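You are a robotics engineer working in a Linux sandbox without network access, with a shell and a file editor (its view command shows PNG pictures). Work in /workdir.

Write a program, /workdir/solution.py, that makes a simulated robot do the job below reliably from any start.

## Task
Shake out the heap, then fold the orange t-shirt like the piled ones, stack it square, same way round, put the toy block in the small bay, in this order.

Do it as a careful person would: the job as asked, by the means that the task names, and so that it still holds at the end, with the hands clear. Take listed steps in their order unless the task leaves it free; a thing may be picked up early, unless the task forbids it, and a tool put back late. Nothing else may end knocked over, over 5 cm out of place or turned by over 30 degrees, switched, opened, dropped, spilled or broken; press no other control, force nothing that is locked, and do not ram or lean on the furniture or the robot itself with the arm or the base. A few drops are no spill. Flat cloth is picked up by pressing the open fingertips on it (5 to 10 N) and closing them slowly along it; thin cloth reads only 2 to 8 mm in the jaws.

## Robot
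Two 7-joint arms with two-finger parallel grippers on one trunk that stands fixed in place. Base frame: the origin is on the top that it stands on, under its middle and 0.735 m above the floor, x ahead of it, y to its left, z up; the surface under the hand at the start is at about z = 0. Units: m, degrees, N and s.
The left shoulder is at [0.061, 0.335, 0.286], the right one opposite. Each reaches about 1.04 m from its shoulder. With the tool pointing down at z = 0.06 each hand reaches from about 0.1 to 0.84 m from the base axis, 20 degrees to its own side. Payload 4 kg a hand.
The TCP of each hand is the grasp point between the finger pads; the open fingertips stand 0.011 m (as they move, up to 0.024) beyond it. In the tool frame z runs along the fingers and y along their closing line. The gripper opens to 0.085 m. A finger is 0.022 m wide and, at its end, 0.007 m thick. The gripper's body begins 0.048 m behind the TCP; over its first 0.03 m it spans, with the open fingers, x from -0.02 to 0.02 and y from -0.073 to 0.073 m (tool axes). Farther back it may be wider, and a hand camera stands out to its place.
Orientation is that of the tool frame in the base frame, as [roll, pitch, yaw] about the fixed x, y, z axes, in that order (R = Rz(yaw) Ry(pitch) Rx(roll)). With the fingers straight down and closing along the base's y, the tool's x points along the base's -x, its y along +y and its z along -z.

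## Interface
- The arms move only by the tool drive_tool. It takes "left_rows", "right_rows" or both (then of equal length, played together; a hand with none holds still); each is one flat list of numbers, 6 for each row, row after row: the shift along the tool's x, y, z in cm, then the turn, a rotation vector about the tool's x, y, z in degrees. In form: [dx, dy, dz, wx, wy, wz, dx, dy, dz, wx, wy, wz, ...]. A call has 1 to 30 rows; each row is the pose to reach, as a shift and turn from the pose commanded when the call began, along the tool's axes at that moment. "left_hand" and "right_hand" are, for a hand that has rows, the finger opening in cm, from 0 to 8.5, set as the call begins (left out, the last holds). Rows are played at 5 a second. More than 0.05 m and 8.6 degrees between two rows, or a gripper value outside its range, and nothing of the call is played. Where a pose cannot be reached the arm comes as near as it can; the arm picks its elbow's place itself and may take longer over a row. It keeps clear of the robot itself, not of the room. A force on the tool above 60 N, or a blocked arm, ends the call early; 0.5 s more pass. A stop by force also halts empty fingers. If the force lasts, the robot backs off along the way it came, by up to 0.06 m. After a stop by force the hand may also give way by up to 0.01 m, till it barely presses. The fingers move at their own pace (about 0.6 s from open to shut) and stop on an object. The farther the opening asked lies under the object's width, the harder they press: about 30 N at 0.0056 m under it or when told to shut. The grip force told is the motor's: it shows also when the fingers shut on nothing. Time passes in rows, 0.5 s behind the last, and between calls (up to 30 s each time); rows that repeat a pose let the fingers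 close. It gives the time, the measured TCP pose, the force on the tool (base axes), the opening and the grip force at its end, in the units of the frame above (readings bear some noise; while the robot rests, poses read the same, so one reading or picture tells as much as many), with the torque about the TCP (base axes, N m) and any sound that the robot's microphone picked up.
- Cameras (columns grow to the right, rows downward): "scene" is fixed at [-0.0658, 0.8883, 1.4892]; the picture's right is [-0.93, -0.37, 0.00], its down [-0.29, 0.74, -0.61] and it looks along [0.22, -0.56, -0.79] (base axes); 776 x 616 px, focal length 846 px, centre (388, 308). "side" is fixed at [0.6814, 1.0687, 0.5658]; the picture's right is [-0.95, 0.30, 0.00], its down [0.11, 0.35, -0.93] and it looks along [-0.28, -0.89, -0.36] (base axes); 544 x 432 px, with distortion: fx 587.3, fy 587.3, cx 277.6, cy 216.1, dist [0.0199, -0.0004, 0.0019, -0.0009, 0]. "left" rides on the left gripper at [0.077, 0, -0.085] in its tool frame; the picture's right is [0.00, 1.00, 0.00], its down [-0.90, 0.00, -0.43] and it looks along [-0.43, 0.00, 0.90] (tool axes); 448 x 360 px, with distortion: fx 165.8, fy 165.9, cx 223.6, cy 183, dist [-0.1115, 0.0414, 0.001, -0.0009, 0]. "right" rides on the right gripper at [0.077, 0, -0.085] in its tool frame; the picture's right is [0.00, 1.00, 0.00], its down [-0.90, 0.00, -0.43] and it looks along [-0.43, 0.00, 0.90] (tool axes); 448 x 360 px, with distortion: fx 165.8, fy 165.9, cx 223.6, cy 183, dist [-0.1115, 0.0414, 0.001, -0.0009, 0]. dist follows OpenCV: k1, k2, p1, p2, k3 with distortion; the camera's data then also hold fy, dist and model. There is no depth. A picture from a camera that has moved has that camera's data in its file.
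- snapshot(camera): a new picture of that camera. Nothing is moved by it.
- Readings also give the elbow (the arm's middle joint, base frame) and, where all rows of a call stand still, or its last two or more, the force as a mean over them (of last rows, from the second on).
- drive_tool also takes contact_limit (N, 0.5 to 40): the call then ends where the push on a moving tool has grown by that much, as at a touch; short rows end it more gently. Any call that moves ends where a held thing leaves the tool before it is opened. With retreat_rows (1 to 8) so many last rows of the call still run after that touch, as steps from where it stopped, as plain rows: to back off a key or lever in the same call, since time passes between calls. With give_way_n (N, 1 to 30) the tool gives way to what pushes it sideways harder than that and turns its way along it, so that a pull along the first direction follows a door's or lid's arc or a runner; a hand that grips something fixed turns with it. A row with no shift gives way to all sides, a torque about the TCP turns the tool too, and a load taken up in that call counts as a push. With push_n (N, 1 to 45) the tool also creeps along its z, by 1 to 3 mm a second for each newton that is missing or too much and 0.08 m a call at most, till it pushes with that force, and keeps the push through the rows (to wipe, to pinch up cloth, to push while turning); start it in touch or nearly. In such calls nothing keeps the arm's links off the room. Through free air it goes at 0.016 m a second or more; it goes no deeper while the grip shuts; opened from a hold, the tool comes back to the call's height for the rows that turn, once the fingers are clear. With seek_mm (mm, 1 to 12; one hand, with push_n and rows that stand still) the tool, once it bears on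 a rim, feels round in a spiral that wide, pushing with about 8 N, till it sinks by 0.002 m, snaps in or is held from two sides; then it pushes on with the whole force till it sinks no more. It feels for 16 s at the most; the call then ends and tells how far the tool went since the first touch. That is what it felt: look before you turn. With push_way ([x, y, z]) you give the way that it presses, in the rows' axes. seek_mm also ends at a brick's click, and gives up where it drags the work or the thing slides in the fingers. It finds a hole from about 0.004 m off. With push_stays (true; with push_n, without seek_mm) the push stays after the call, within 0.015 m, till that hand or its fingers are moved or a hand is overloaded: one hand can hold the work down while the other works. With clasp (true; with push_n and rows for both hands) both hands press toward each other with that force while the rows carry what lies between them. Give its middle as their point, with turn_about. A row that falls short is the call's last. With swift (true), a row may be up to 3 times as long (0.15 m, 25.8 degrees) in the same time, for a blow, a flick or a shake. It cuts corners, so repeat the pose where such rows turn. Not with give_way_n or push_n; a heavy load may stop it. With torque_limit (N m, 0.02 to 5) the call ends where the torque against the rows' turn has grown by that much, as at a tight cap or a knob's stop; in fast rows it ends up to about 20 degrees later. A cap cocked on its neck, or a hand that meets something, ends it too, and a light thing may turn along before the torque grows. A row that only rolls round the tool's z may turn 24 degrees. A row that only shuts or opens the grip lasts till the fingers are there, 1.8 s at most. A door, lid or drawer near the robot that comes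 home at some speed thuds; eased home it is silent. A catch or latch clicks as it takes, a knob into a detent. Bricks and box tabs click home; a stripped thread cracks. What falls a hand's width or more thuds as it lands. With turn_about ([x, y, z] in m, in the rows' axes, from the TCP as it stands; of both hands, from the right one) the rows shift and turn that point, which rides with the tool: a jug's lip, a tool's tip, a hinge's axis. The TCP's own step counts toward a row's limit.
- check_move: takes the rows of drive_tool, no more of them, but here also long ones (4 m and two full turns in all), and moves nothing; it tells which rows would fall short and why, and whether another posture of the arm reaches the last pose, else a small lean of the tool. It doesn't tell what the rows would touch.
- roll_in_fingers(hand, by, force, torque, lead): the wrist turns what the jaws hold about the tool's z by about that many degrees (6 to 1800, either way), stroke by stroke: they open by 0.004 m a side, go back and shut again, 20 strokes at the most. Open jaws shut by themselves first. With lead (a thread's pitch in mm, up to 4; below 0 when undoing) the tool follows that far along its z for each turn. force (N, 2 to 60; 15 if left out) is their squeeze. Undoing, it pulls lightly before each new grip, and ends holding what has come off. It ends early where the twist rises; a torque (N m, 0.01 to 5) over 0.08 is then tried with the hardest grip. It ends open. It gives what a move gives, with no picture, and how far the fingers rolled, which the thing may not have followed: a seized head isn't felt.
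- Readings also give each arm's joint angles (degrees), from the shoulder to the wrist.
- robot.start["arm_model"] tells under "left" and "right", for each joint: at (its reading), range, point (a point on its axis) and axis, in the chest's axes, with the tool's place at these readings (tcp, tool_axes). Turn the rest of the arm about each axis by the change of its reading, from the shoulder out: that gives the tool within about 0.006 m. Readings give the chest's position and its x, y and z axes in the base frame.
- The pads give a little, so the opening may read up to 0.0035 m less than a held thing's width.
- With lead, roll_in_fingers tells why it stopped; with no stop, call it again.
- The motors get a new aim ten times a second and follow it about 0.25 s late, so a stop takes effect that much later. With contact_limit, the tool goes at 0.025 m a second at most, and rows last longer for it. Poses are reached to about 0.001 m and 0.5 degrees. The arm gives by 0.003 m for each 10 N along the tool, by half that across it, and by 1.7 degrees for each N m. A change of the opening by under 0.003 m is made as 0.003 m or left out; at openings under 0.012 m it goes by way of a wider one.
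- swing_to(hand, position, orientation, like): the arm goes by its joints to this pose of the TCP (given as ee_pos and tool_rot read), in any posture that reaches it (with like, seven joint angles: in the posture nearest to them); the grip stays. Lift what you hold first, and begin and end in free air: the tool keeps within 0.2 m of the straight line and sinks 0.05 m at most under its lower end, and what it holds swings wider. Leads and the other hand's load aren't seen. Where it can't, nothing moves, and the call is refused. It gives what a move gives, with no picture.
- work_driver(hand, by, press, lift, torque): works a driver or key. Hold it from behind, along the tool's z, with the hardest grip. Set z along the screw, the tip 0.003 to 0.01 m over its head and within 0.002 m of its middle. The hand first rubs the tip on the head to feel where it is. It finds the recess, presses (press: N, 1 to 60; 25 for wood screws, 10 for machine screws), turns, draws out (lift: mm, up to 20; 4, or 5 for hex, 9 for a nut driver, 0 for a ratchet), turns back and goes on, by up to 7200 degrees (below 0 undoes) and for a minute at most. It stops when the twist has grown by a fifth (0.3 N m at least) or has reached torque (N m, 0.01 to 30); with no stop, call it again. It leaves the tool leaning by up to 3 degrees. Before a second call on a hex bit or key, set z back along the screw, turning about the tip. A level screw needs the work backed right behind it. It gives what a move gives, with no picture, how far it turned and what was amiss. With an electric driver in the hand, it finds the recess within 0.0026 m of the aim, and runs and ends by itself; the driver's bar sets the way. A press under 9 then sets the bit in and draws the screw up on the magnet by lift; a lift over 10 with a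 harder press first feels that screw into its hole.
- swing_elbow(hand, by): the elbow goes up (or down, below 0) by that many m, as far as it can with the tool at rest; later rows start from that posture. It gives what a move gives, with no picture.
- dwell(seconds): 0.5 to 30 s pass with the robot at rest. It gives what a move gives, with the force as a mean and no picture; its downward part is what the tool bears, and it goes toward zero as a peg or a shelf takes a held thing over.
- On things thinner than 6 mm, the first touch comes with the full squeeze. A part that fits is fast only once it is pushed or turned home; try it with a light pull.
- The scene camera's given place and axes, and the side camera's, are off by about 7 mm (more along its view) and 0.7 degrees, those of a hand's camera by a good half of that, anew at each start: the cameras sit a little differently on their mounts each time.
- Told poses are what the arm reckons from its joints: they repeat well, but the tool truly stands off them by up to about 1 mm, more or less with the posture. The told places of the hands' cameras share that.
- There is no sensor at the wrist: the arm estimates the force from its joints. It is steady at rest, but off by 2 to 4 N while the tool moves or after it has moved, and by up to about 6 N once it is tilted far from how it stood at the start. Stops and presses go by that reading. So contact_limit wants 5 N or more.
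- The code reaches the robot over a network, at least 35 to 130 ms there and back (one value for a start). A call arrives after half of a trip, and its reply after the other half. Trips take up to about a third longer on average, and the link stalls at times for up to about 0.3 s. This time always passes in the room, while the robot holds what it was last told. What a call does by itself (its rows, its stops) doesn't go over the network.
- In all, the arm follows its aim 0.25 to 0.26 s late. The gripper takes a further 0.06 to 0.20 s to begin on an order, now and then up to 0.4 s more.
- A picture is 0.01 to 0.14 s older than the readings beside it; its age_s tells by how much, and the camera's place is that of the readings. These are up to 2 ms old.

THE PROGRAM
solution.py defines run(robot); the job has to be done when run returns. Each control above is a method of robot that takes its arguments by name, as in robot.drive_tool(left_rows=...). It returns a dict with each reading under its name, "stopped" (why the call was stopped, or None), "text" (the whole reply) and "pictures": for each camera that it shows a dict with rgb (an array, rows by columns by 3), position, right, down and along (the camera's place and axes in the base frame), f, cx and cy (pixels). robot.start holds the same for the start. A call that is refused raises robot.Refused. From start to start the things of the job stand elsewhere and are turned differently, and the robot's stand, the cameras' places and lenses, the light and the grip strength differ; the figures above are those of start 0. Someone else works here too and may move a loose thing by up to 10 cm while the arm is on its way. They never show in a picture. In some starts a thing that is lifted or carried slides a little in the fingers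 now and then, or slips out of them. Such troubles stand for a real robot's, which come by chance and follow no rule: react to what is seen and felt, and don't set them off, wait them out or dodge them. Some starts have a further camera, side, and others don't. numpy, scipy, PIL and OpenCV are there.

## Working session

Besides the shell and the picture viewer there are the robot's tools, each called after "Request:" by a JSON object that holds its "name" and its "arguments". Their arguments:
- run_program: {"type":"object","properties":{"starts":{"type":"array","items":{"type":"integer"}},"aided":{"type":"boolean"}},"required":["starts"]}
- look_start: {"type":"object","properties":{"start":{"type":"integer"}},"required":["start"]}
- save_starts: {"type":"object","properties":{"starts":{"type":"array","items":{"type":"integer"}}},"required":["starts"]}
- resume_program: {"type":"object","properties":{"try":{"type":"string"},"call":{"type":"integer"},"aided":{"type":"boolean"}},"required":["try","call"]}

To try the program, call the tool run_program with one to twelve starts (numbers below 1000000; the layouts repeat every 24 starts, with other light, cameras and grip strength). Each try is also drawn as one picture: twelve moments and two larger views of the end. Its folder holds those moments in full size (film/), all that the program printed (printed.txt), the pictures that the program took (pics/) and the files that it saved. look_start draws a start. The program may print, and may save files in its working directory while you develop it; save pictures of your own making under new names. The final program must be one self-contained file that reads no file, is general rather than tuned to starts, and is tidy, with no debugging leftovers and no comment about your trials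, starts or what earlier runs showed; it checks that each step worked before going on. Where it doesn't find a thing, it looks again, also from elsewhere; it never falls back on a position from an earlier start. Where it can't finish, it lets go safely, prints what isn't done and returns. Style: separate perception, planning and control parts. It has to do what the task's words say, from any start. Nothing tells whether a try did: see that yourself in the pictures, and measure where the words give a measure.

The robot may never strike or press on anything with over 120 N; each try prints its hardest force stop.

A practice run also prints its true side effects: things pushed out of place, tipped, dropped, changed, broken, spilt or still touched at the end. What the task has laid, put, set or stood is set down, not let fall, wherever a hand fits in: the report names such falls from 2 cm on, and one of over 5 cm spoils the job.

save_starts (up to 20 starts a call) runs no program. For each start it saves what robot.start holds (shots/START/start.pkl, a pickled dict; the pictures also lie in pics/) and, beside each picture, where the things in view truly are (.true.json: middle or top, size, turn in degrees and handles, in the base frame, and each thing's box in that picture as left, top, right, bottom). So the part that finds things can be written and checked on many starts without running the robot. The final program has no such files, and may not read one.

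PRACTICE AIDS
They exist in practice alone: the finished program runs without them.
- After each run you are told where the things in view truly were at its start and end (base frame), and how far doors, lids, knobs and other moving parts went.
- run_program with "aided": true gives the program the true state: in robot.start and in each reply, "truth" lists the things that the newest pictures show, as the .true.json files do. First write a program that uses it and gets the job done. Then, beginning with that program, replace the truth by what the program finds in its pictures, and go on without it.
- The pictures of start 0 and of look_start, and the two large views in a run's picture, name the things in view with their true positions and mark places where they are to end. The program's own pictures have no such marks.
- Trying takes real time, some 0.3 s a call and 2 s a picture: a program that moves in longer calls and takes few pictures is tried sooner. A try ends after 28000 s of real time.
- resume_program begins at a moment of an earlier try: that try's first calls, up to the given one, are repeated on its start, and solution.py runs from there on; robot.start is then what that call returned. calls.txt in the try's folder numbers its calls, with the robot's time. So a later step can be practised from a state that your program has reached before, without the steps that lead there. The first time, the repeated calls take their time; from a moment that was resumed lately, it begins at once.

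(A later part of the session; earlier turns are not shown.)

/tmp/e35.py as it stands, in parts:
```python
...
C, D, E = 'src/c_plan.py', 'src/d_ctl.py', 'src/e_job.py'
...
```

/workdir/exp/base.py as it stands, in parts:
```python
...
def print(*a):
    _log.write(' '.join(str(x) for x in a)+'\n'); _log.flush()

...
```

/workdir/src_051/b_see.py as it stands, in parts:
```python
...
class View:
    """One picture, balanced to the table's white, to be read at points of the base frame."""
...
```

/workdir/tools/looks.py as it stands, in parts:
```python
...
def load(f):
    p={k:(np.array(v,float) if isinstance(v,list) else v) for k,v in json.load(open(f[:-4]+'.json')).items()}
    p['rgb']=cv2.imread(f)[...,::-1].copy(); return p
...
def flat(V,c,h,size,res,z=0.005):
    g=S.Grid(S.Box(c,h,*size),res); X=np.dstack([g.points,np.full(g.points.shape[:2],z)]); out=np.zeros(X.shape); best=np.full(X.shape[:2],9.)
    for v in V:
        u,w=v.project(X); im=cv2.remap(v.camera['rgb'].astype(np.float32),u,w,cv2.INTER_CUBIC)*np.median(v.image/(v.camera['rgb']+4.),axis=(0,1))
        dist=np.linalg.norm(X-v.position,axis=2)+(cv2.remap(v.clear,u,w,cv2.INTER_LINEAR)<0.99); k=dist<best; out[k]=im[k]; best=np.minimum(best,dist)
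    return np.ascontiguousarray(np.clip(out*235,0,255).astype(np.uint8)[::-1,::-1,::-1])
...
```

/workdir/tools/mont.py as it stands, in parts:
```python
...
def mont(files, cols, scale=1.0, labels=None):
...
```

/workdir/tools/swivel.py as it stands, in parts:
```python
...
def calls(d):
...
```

```bash
cd /workdir && cp solution.py out/solution_054.py && cp -r src src_054 && python -m tools.judge 54 && python - <<'E'
import glob
for d in sorted(glob.glob('/workdir/runs/054_*')):
    L=[l.split()[3] for l in open(d+'/calls.txt') if l.strip()]; out=[]; k=None
    for c in L:
        if c=='check_move': k=0
        elif c=='snapshot' and k is not None: out.append(k); k=None
        elif c=='drive_tool' and k is not None: k+=1
    print(d[-13:],int(d[-4:])%24,out)
E
python -m tools.looks 54 7823 7895
```

```text
start      pileL pileW | fitL fitW minL minW | past pile F L B R | stick F L B R | offA offL turn | calls time
 7823/23  211  172 |  217  172  229  178 |    9   -5   -9   -6 |   11    3    1    4 |    9   -0   -0 | 178 319.6 
 7840/16  207  173 |  207  162  222  171 |   -0   -7   -7  -11 |   14    4    2    6 |    3    1   -1 | 120 250.6 
 7858/10  208  172 |  210  170  218  179 |   -7   -3   -4   -7 |    7    5    1    4 |   -2    1    0 | 123 248.8 
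 7895/23  210  172 |  208  175  216  180 |   -4    1   -9  -10 |    7    2    2    2 |    2    5    1 | 132 254.0 
 7912/16  208  172 |  212  174  219  185 |   -2    1   -6   -6 |    7    6    2    4 |    1    4    0 | 149 286.3 
 7930/10  210  171 |  205  181  214  184 |  -11    9   -4  -10 |    7    2    2    1 |   -3    8   -2 | 123 244.1 
 7967/23  210  172 |  212  170  226  181 |    2   -6   -5   -2 |   13    3    1    9 |    3   -3   -2 | 137 275.8 
 7984/16  208  172 |  218  169  223  179 |    5    5  -10  -15 |    5    8    2    3 |    7    9    2 | 128 251.9 
 8002/10  209  171 |  212  173  221  178 |   -0    5   -8  -16 |    6    2    3    5 |    4   10    3 | 129 267.4 
 8020/ 4  208  172 |  219  182  229  189 |    5    7   -5   -7 |    7    5    3    2 |    6    7    0 | 133 268.9 
 8047/ 7  210  173 |  202  165  220  172 |    2   -3   -9  -10 |   14    6    3    4 |    3    1    4 | 150 304.5 
 8085/21  209  173 |  216  171  231  177 |   11   -8   -8   -5 |    9    4    5    3 |    9   -2    1 | 140 273.3 
mean  212  172  222  179    0   -1   -7   -8    9    4    2    4    3    4
sd      5    6    5    5    6    6    2    4    3    2    1    2    4    4
054_start7823 23 [8, 17, 17, 18, 8, 7, 11]
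054_start7840 16 [8, 8, 8, 7, 12]
054_start7858 10 [10, 9, 8, 7, 11]
054_start7895 23 [6, 7, 8, 7, 11]
054_start7912 16 [6, 17, 12, 8, 7, 11]
054_start7930 10 [6, 12, 8, 7, 12]
054_start7967 23 [6, 17, 12, 8, 7, 11]
054_start7984 16 [6, 9, 8, 7, 11]
054_start8002 10 [11, 11, 8, 7, 11]
054_start8020 4 [11, 9, 8, 7, 11]
054_start8047 7 [11, 9, 8, 7, 11]
054_start8085 21 [8, 5, 9, 8, 7, 12]
```

View /workdir/out/a.png

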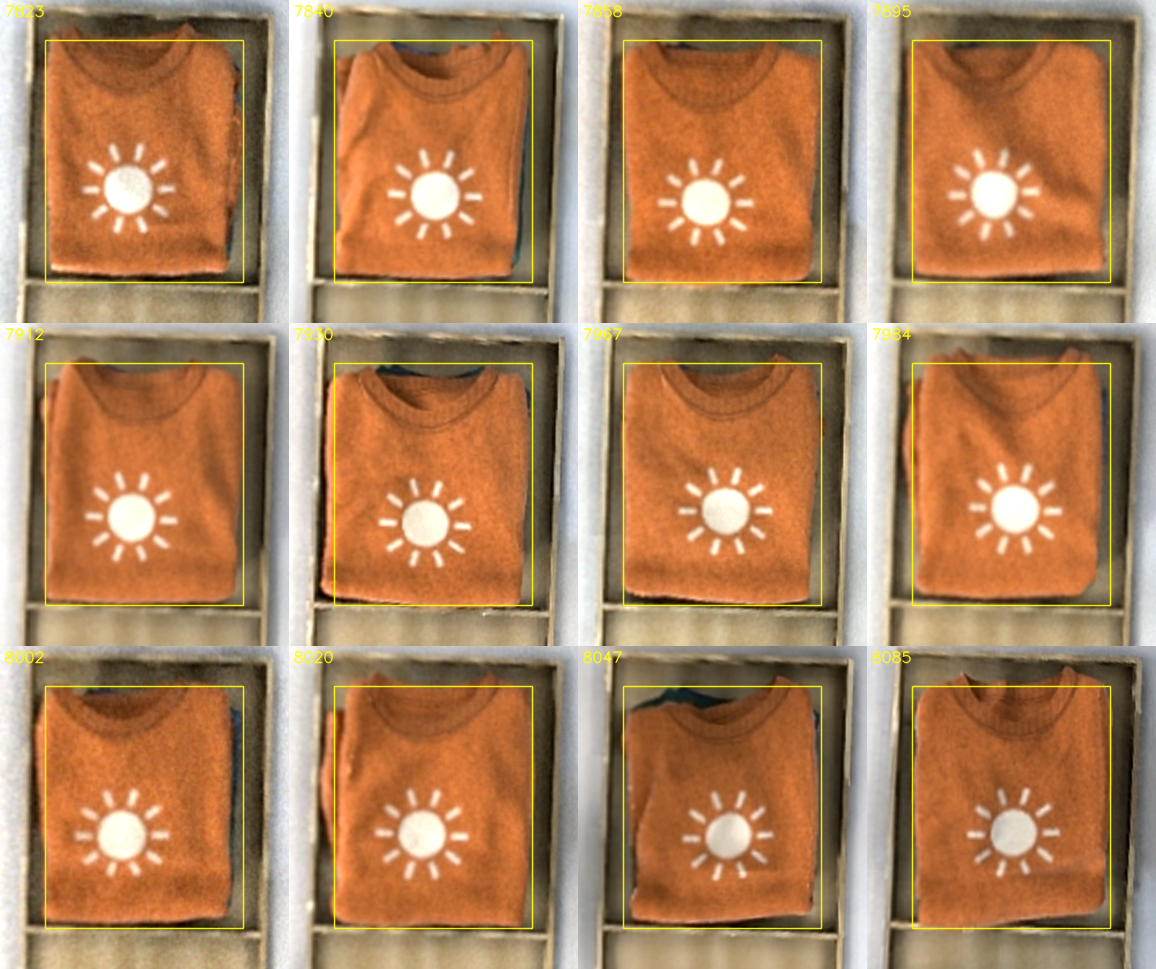

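View /workdir/out/b.png

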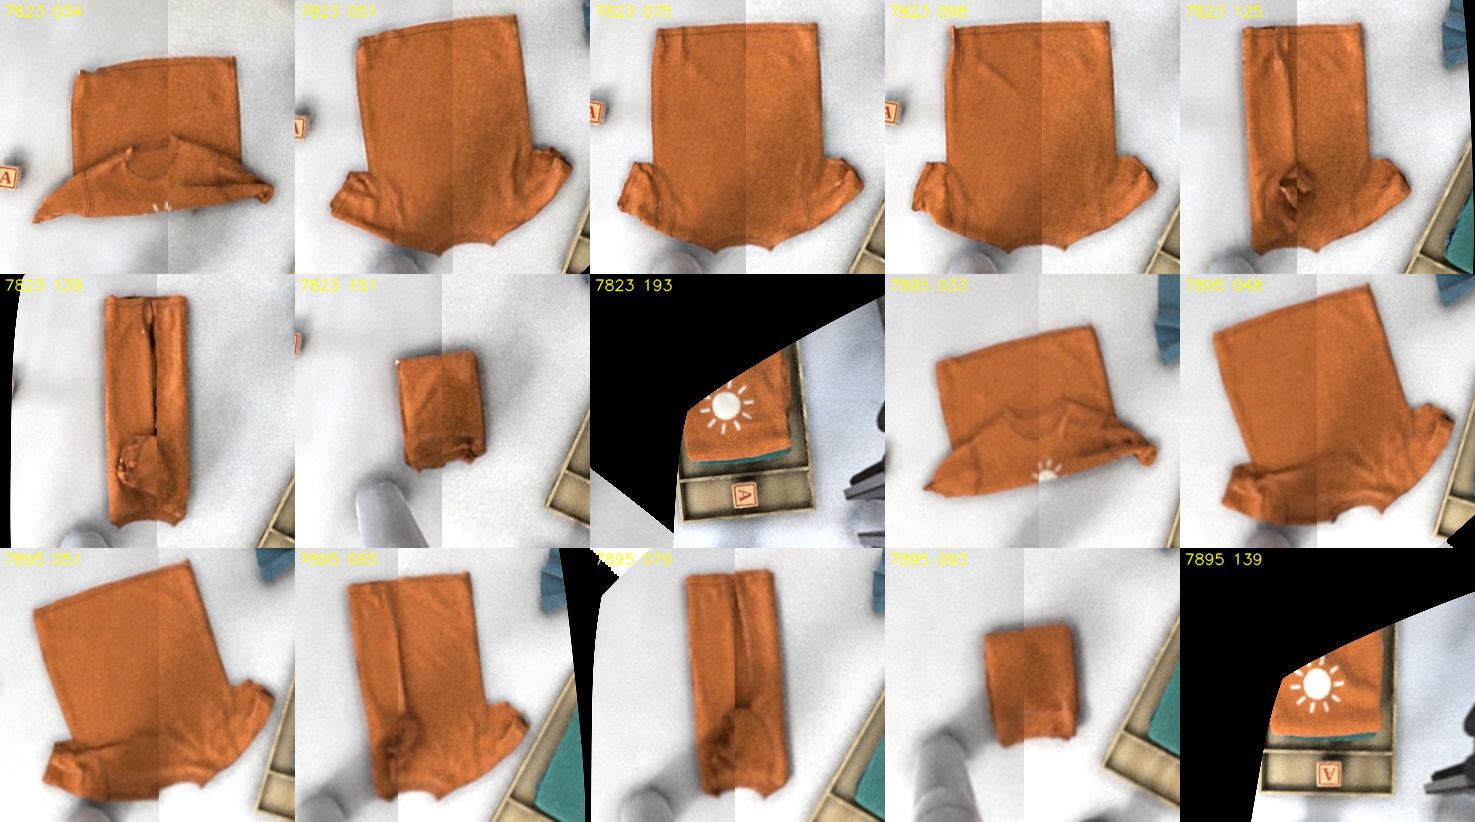

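View /workdir/runs/054_start7895/film.png

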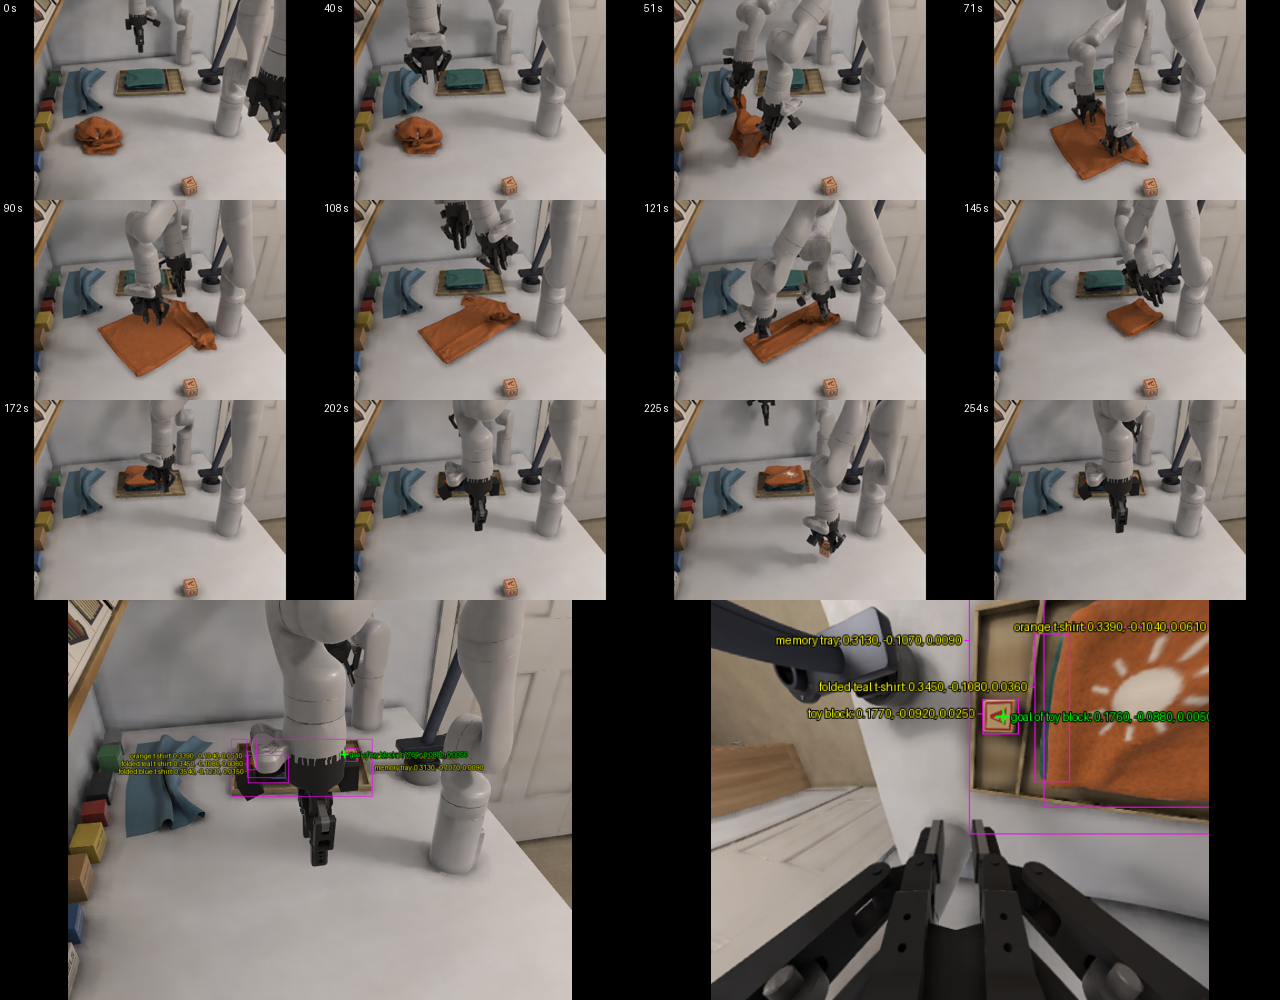

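```bash
cd /workdir && for n in 7823 7895 7912 7967 7840 7858 7930 7984 8002; do echo -n "$n: "; awk '{c=$4; s=(c=="drive_tool")?"d":(c=="check_move")?"C":(c=="snapshot")?"S":(c=="swing_to")?"w":"e"; printf "%s",s} END{print ""}' runs/054_start$n/calls.txt | cut -c1-125; done; ls runs/054_start7895/film; sed -n 28,60p runs/054_start7895/calls.txt | cut -c1-70 | paste - - - -; timeout 40 python - <<'E'
from tools.looks import *
d='runs/054_start7895'; C={h:cal(d,h) for h in S.HANDS}
ims=[];lab=[]
for f in sorted(glob.glob(d+'/pics/*_right.png'))[1:]:
    v=S.View(load(f),0.02,C['right']); im=flat([v],np.array([0.311,-0.08]),-8,(0.44,0.36),0.0016,0.018); im[:,im.shape[1]//2-44:im.shape[1]//2-43]=(0,255,255); ims.append(im); lab.append(os.path.basename(f)[:3])
cv2.imwrite('out/b.png',mont(ims,6,1.0,lab))
F=sorted(glob.glob(d+'/film/*')); F=[f for f in F if f.endswith(('.png','.jpg'))]
cv2.imwrite('out/c.png',mont([cv2.resize(cv2.imread(f)[170:330,230:510],None,fx=1.3,fy=1.3) for f in F[:12]],4,1.0,[os.path.basename(f) for f in F[:12]]))
E
```

```text
7823: dddwddSSdSdSSdddddddddddSSCCCdddddddwdSSCdddddddddddddddddSSCdddddddddddddddddSSCddddddddddddddddwwddSSCddddddwddSSCddddddwdS
7895: dddwddSSdSdSSddddddddddwdSSCCCdddddwdSSdSSCdddddwddSSCddddddddSSCddddddwdSSdSCddddddddwdddwSddSddwdddwdSddddwSddSdddddwdwdwdd
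7912: wdddwddSSdSdSSdddddddddddSSCddddddSSCdddddddddddddddddSSCddddddddddwddSSCddddddddSSCddddddwdwSSdSCdddddddddddSddSddwddddddSdd
7967: dddwddSSdSdSSddddddddddwdSSCddddddSSCdddddddddddddddddSSCddddddddddddSSCddddddddSSCddddddwdSSdSCdddddddddddSddSddddSdddSddddd
7840: ddwdddSSdSdSSdwdddddddddddSSCCddddddddSSCddddddwddSSCddddddwddSSCdddddddSSdSCdddddddddddwdSddSddddSdddSdddddddwdddddwddS
7858: ddddwdSSdSdSSddddddddddddSSCdddddddwdddwSSCdddddddwddSSCddddddwddSSCddddddwwdwSSdSCdddddddddddSddSddddSdddSddddddwdddddwddS
7930: dddwddSSdSdSSddddddwddddddSSCCddddddSSCddddddddddwddwSSCddddddwddSSCddddddwdSSdSCdddddddddddwdSddSddddSddSdddddddwdddddwddS
7984: ddddwdSSdSdSSddddddddddddSSCCddddddSSCdddddddwddSSCddddddwddSSCddddddwwdSSdSCddddddddddwdSddSddddddddSddddSdddSdddddddwdddddw
8002: ddddwdSSdSdSSdddddddddddwdSSCddddddddwwdddSSCdddddddddwddSSCddddddwddSSCddddddwwdSSdSCddddddddewdddSddSddddSdddSddwdddddwdddd
00_0s.png
01_40s.png
02_51s.png
03_71s.png
04_90s.png
05_108s.png
06_121s.png
07_145s.png
08_172s.png
09_202s.png
10_225s.png
11_254s.png
28 68.7 s check_move	29 68.8 s check_move	30 68.8 s check_move	31 71.2 s drive_tool
32 72.3 s drive_tool	33 74.8 s drive_tool	34 76.5 s drive_tool	35 78.7 s drive_tool
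36 81.2 s swing_to	37 83.9 s drive_tool	38 83.9 s snapshot	39 84.0 s snapshot
40 85.4 s drive_tool	41 85.4 s snapshot	42 85.5 s snapshot	43 87.2 s check_move
44 90.2 s drive_tool	45 92.6 s drive_tool	46 94.3 s drive_tool	47 96.7 s drive_tool
48 98.8 s drive_tool	49 102.2 s swing_to	50 104.3 s drive_tool	51 106.6 s drive_tool
52 106.6 s snapshot	53 106.7 s snapshot	54 108.1 s check_move	55 110.7 s drive_tool
56 113.2 s drive_tool	57 114.4 s drive_tool	58 117.0 s drive_tool	59 118.7 s drive_tool
60 120.6 s drive_tool			
```

View /workdir/out/b.png

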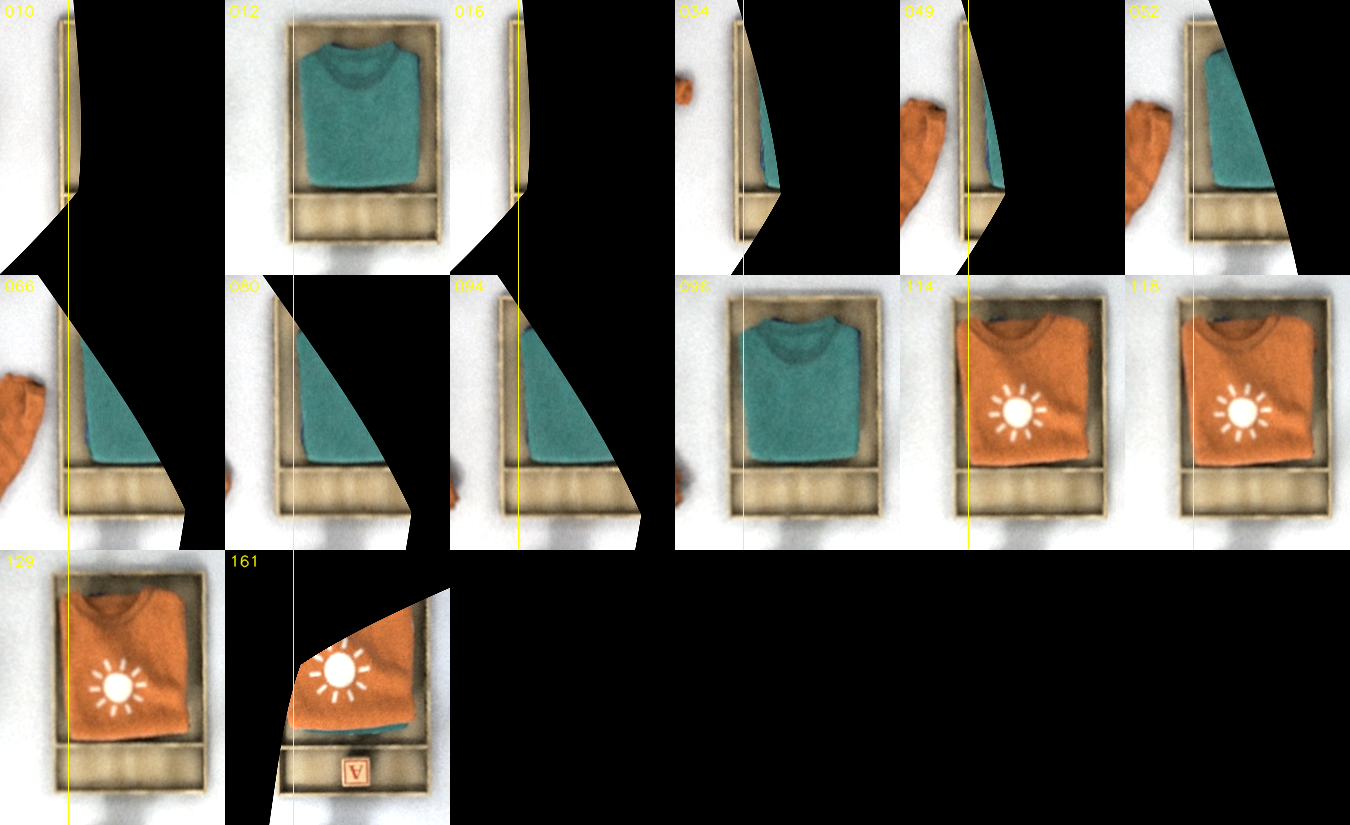

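View /workdir/out/c.png

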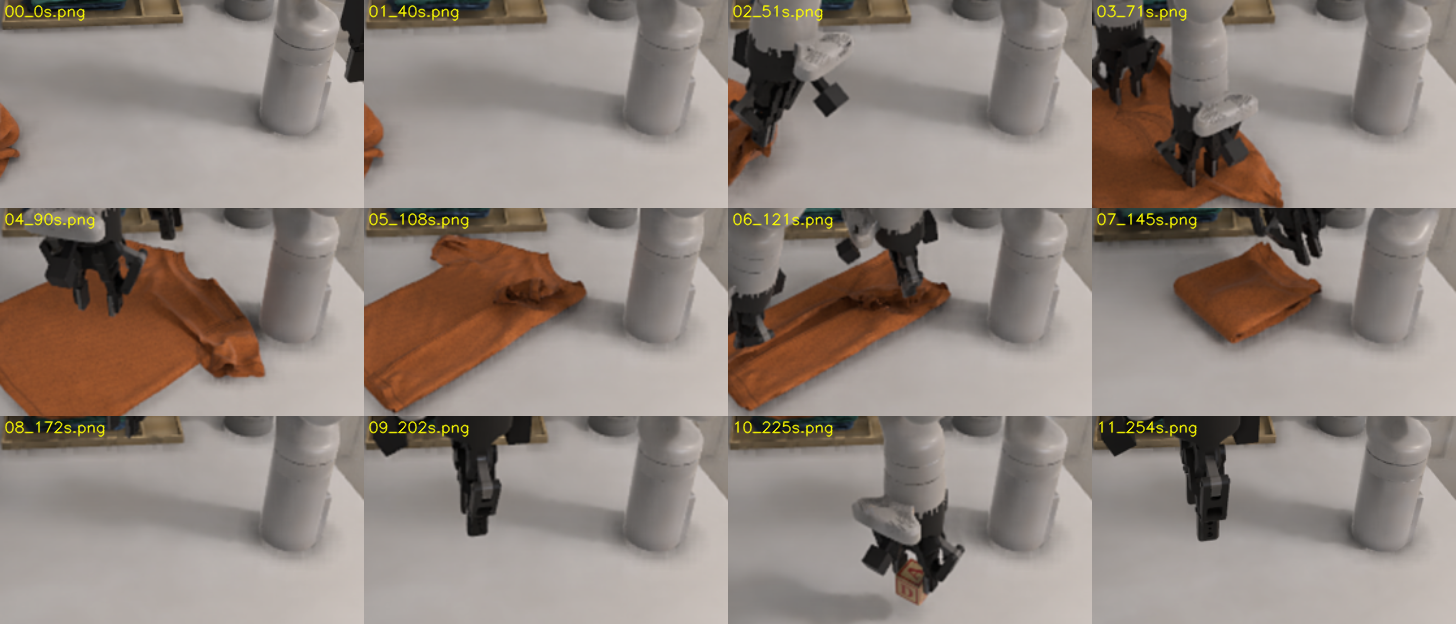

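View /workdir/runs/054_start7823/film.png

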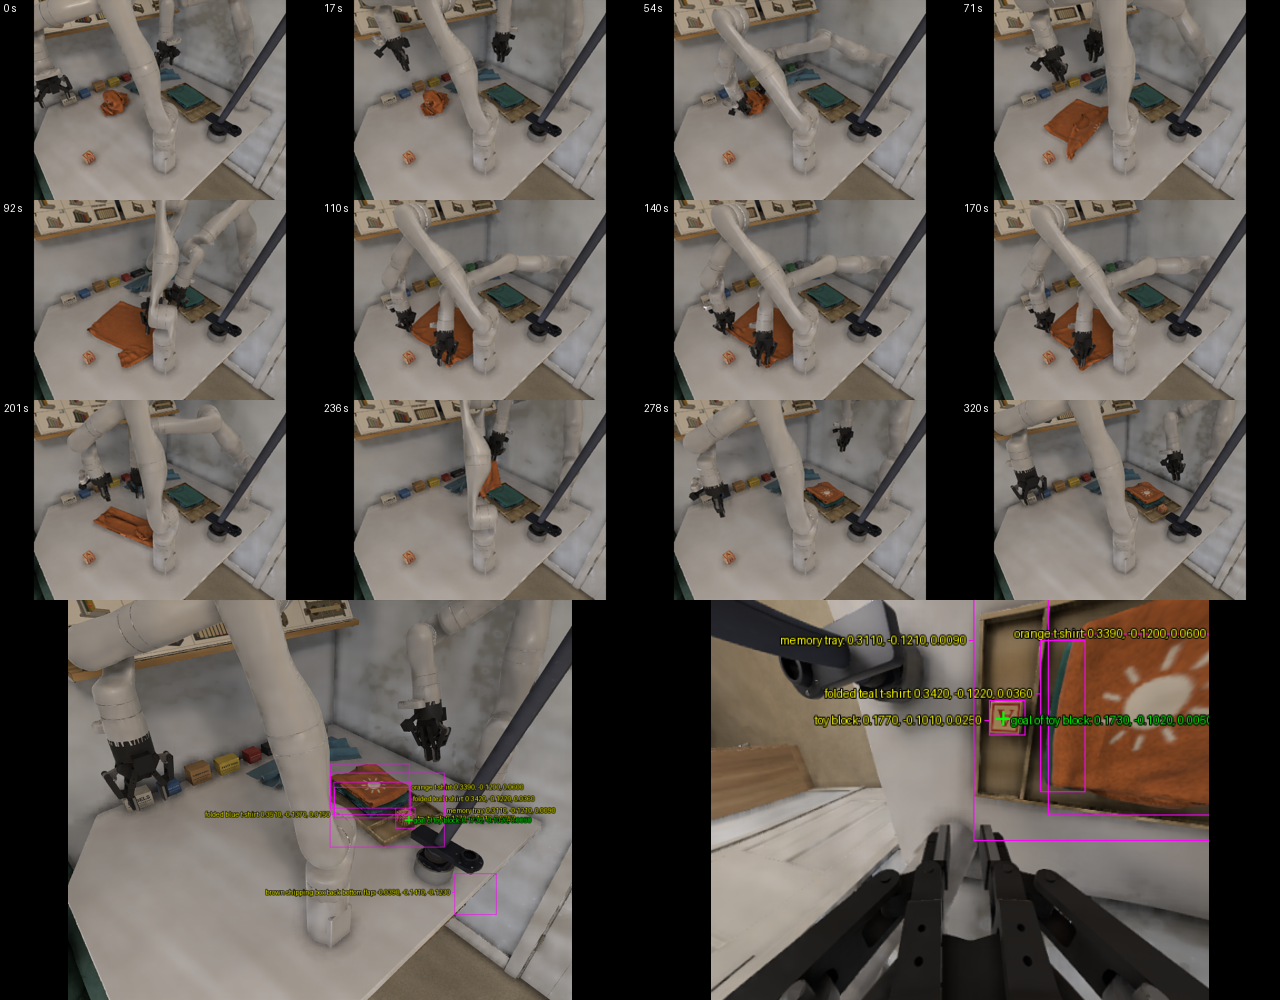

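```bash
cd /workdir && python -m tools.looks 54 8085 7912 7967; cmp solution.py runs/054_start8085/solution.py && echo "solution.py is the file of run 054"; grep -n -E "^import|^from|#" solution.py; grep -c -E "open\(|pickle|truth|imwrite" solution.py
```

```text
solution.py is the file of run 054
6:import contextlib
7:import itertools
8:import math
9:from collections import namedtuple
11:import cv2
12:import numpy as np
13:from scipy.spatial.transform import Rotation
23:# ---------------------------------------------------------------- geometry
72:# -------------------------------------------------------------- perception
74:# Colours as ranges of log(red/green) and log(green/blue), with the table top as white.
478:# ---------------------------------------------------------------- planning
480:# A pose is (x, y, z, heading, lean x, lean y): the lowest point of the shut fingertips, the side
481:# that the hand's camera is on, and how far the fingers point off the vertical in x and y.
509:# Fingers that lean farther than this tend to slide over flat cloth instead of gathering it.
516:# How far the left (+1) and right (-1) creases lie from the shirt's middle, at the hem and at the shoulders.
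518:# Where the held end of the folded shirt is let go, from the middle of the pile's top.
520:# Paths (onward, up) on which opened fingers leave the cloth.
524:# The table that the shirt and the hands need, (ahead, left) of the middle of the hem.
1035:# ----------------------------------------------------------------- control
1230:# --------------------------------------------------------------------- job
0
```

View /workdir/out/b.png

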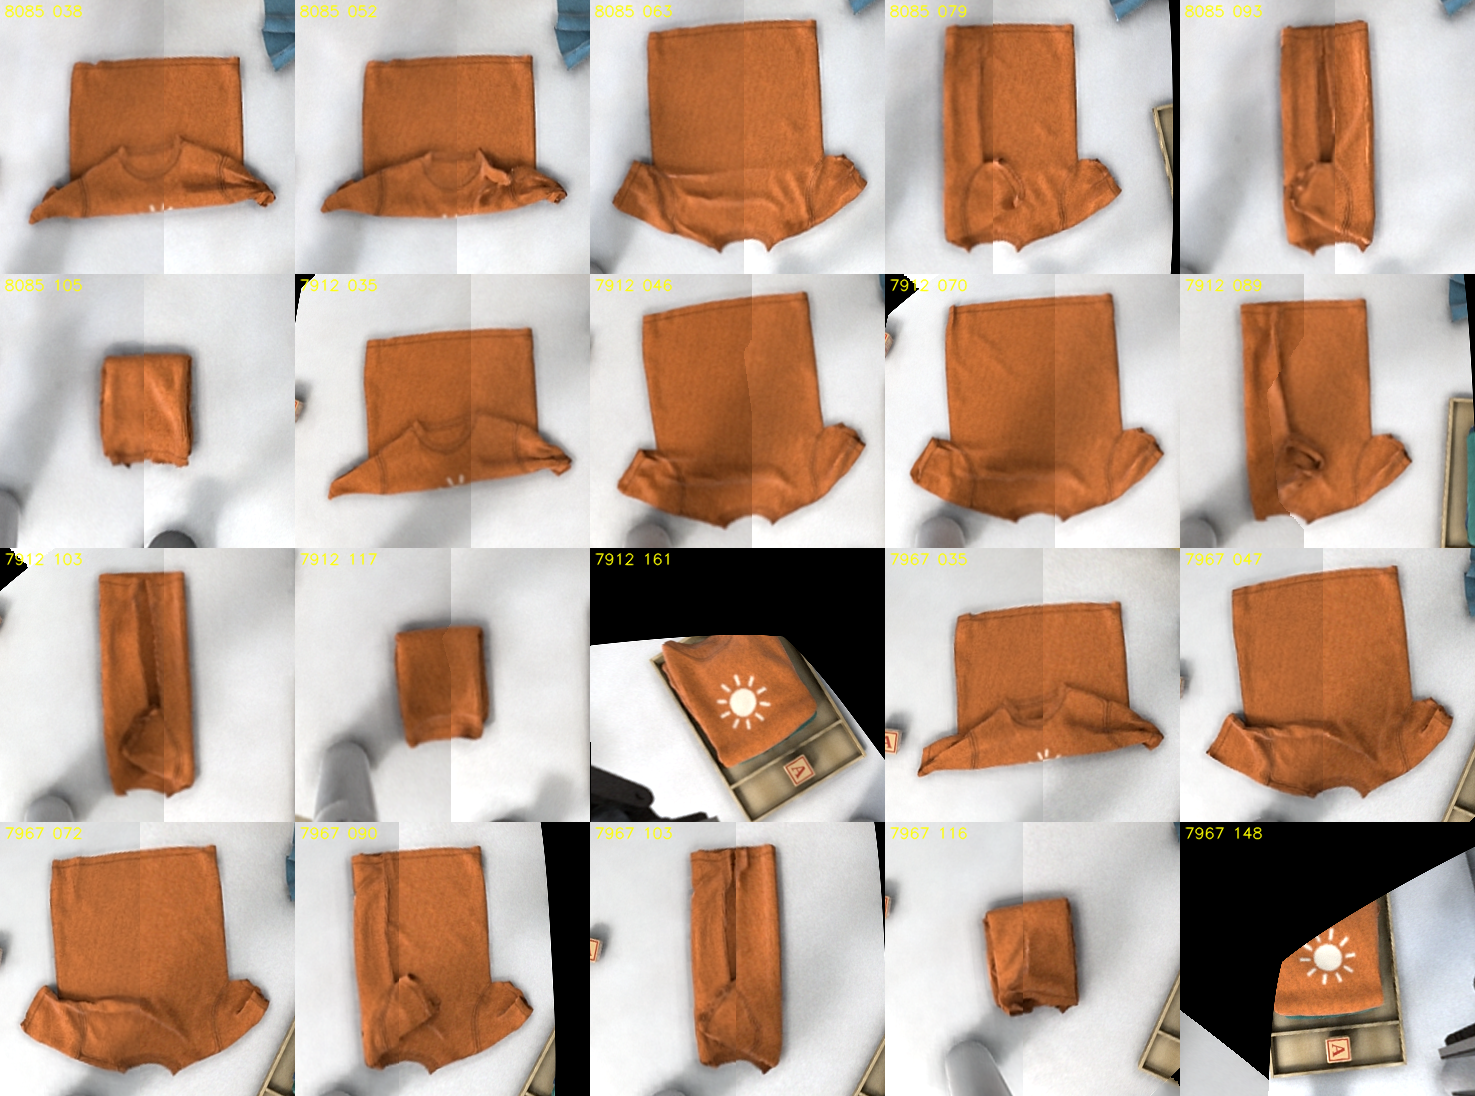

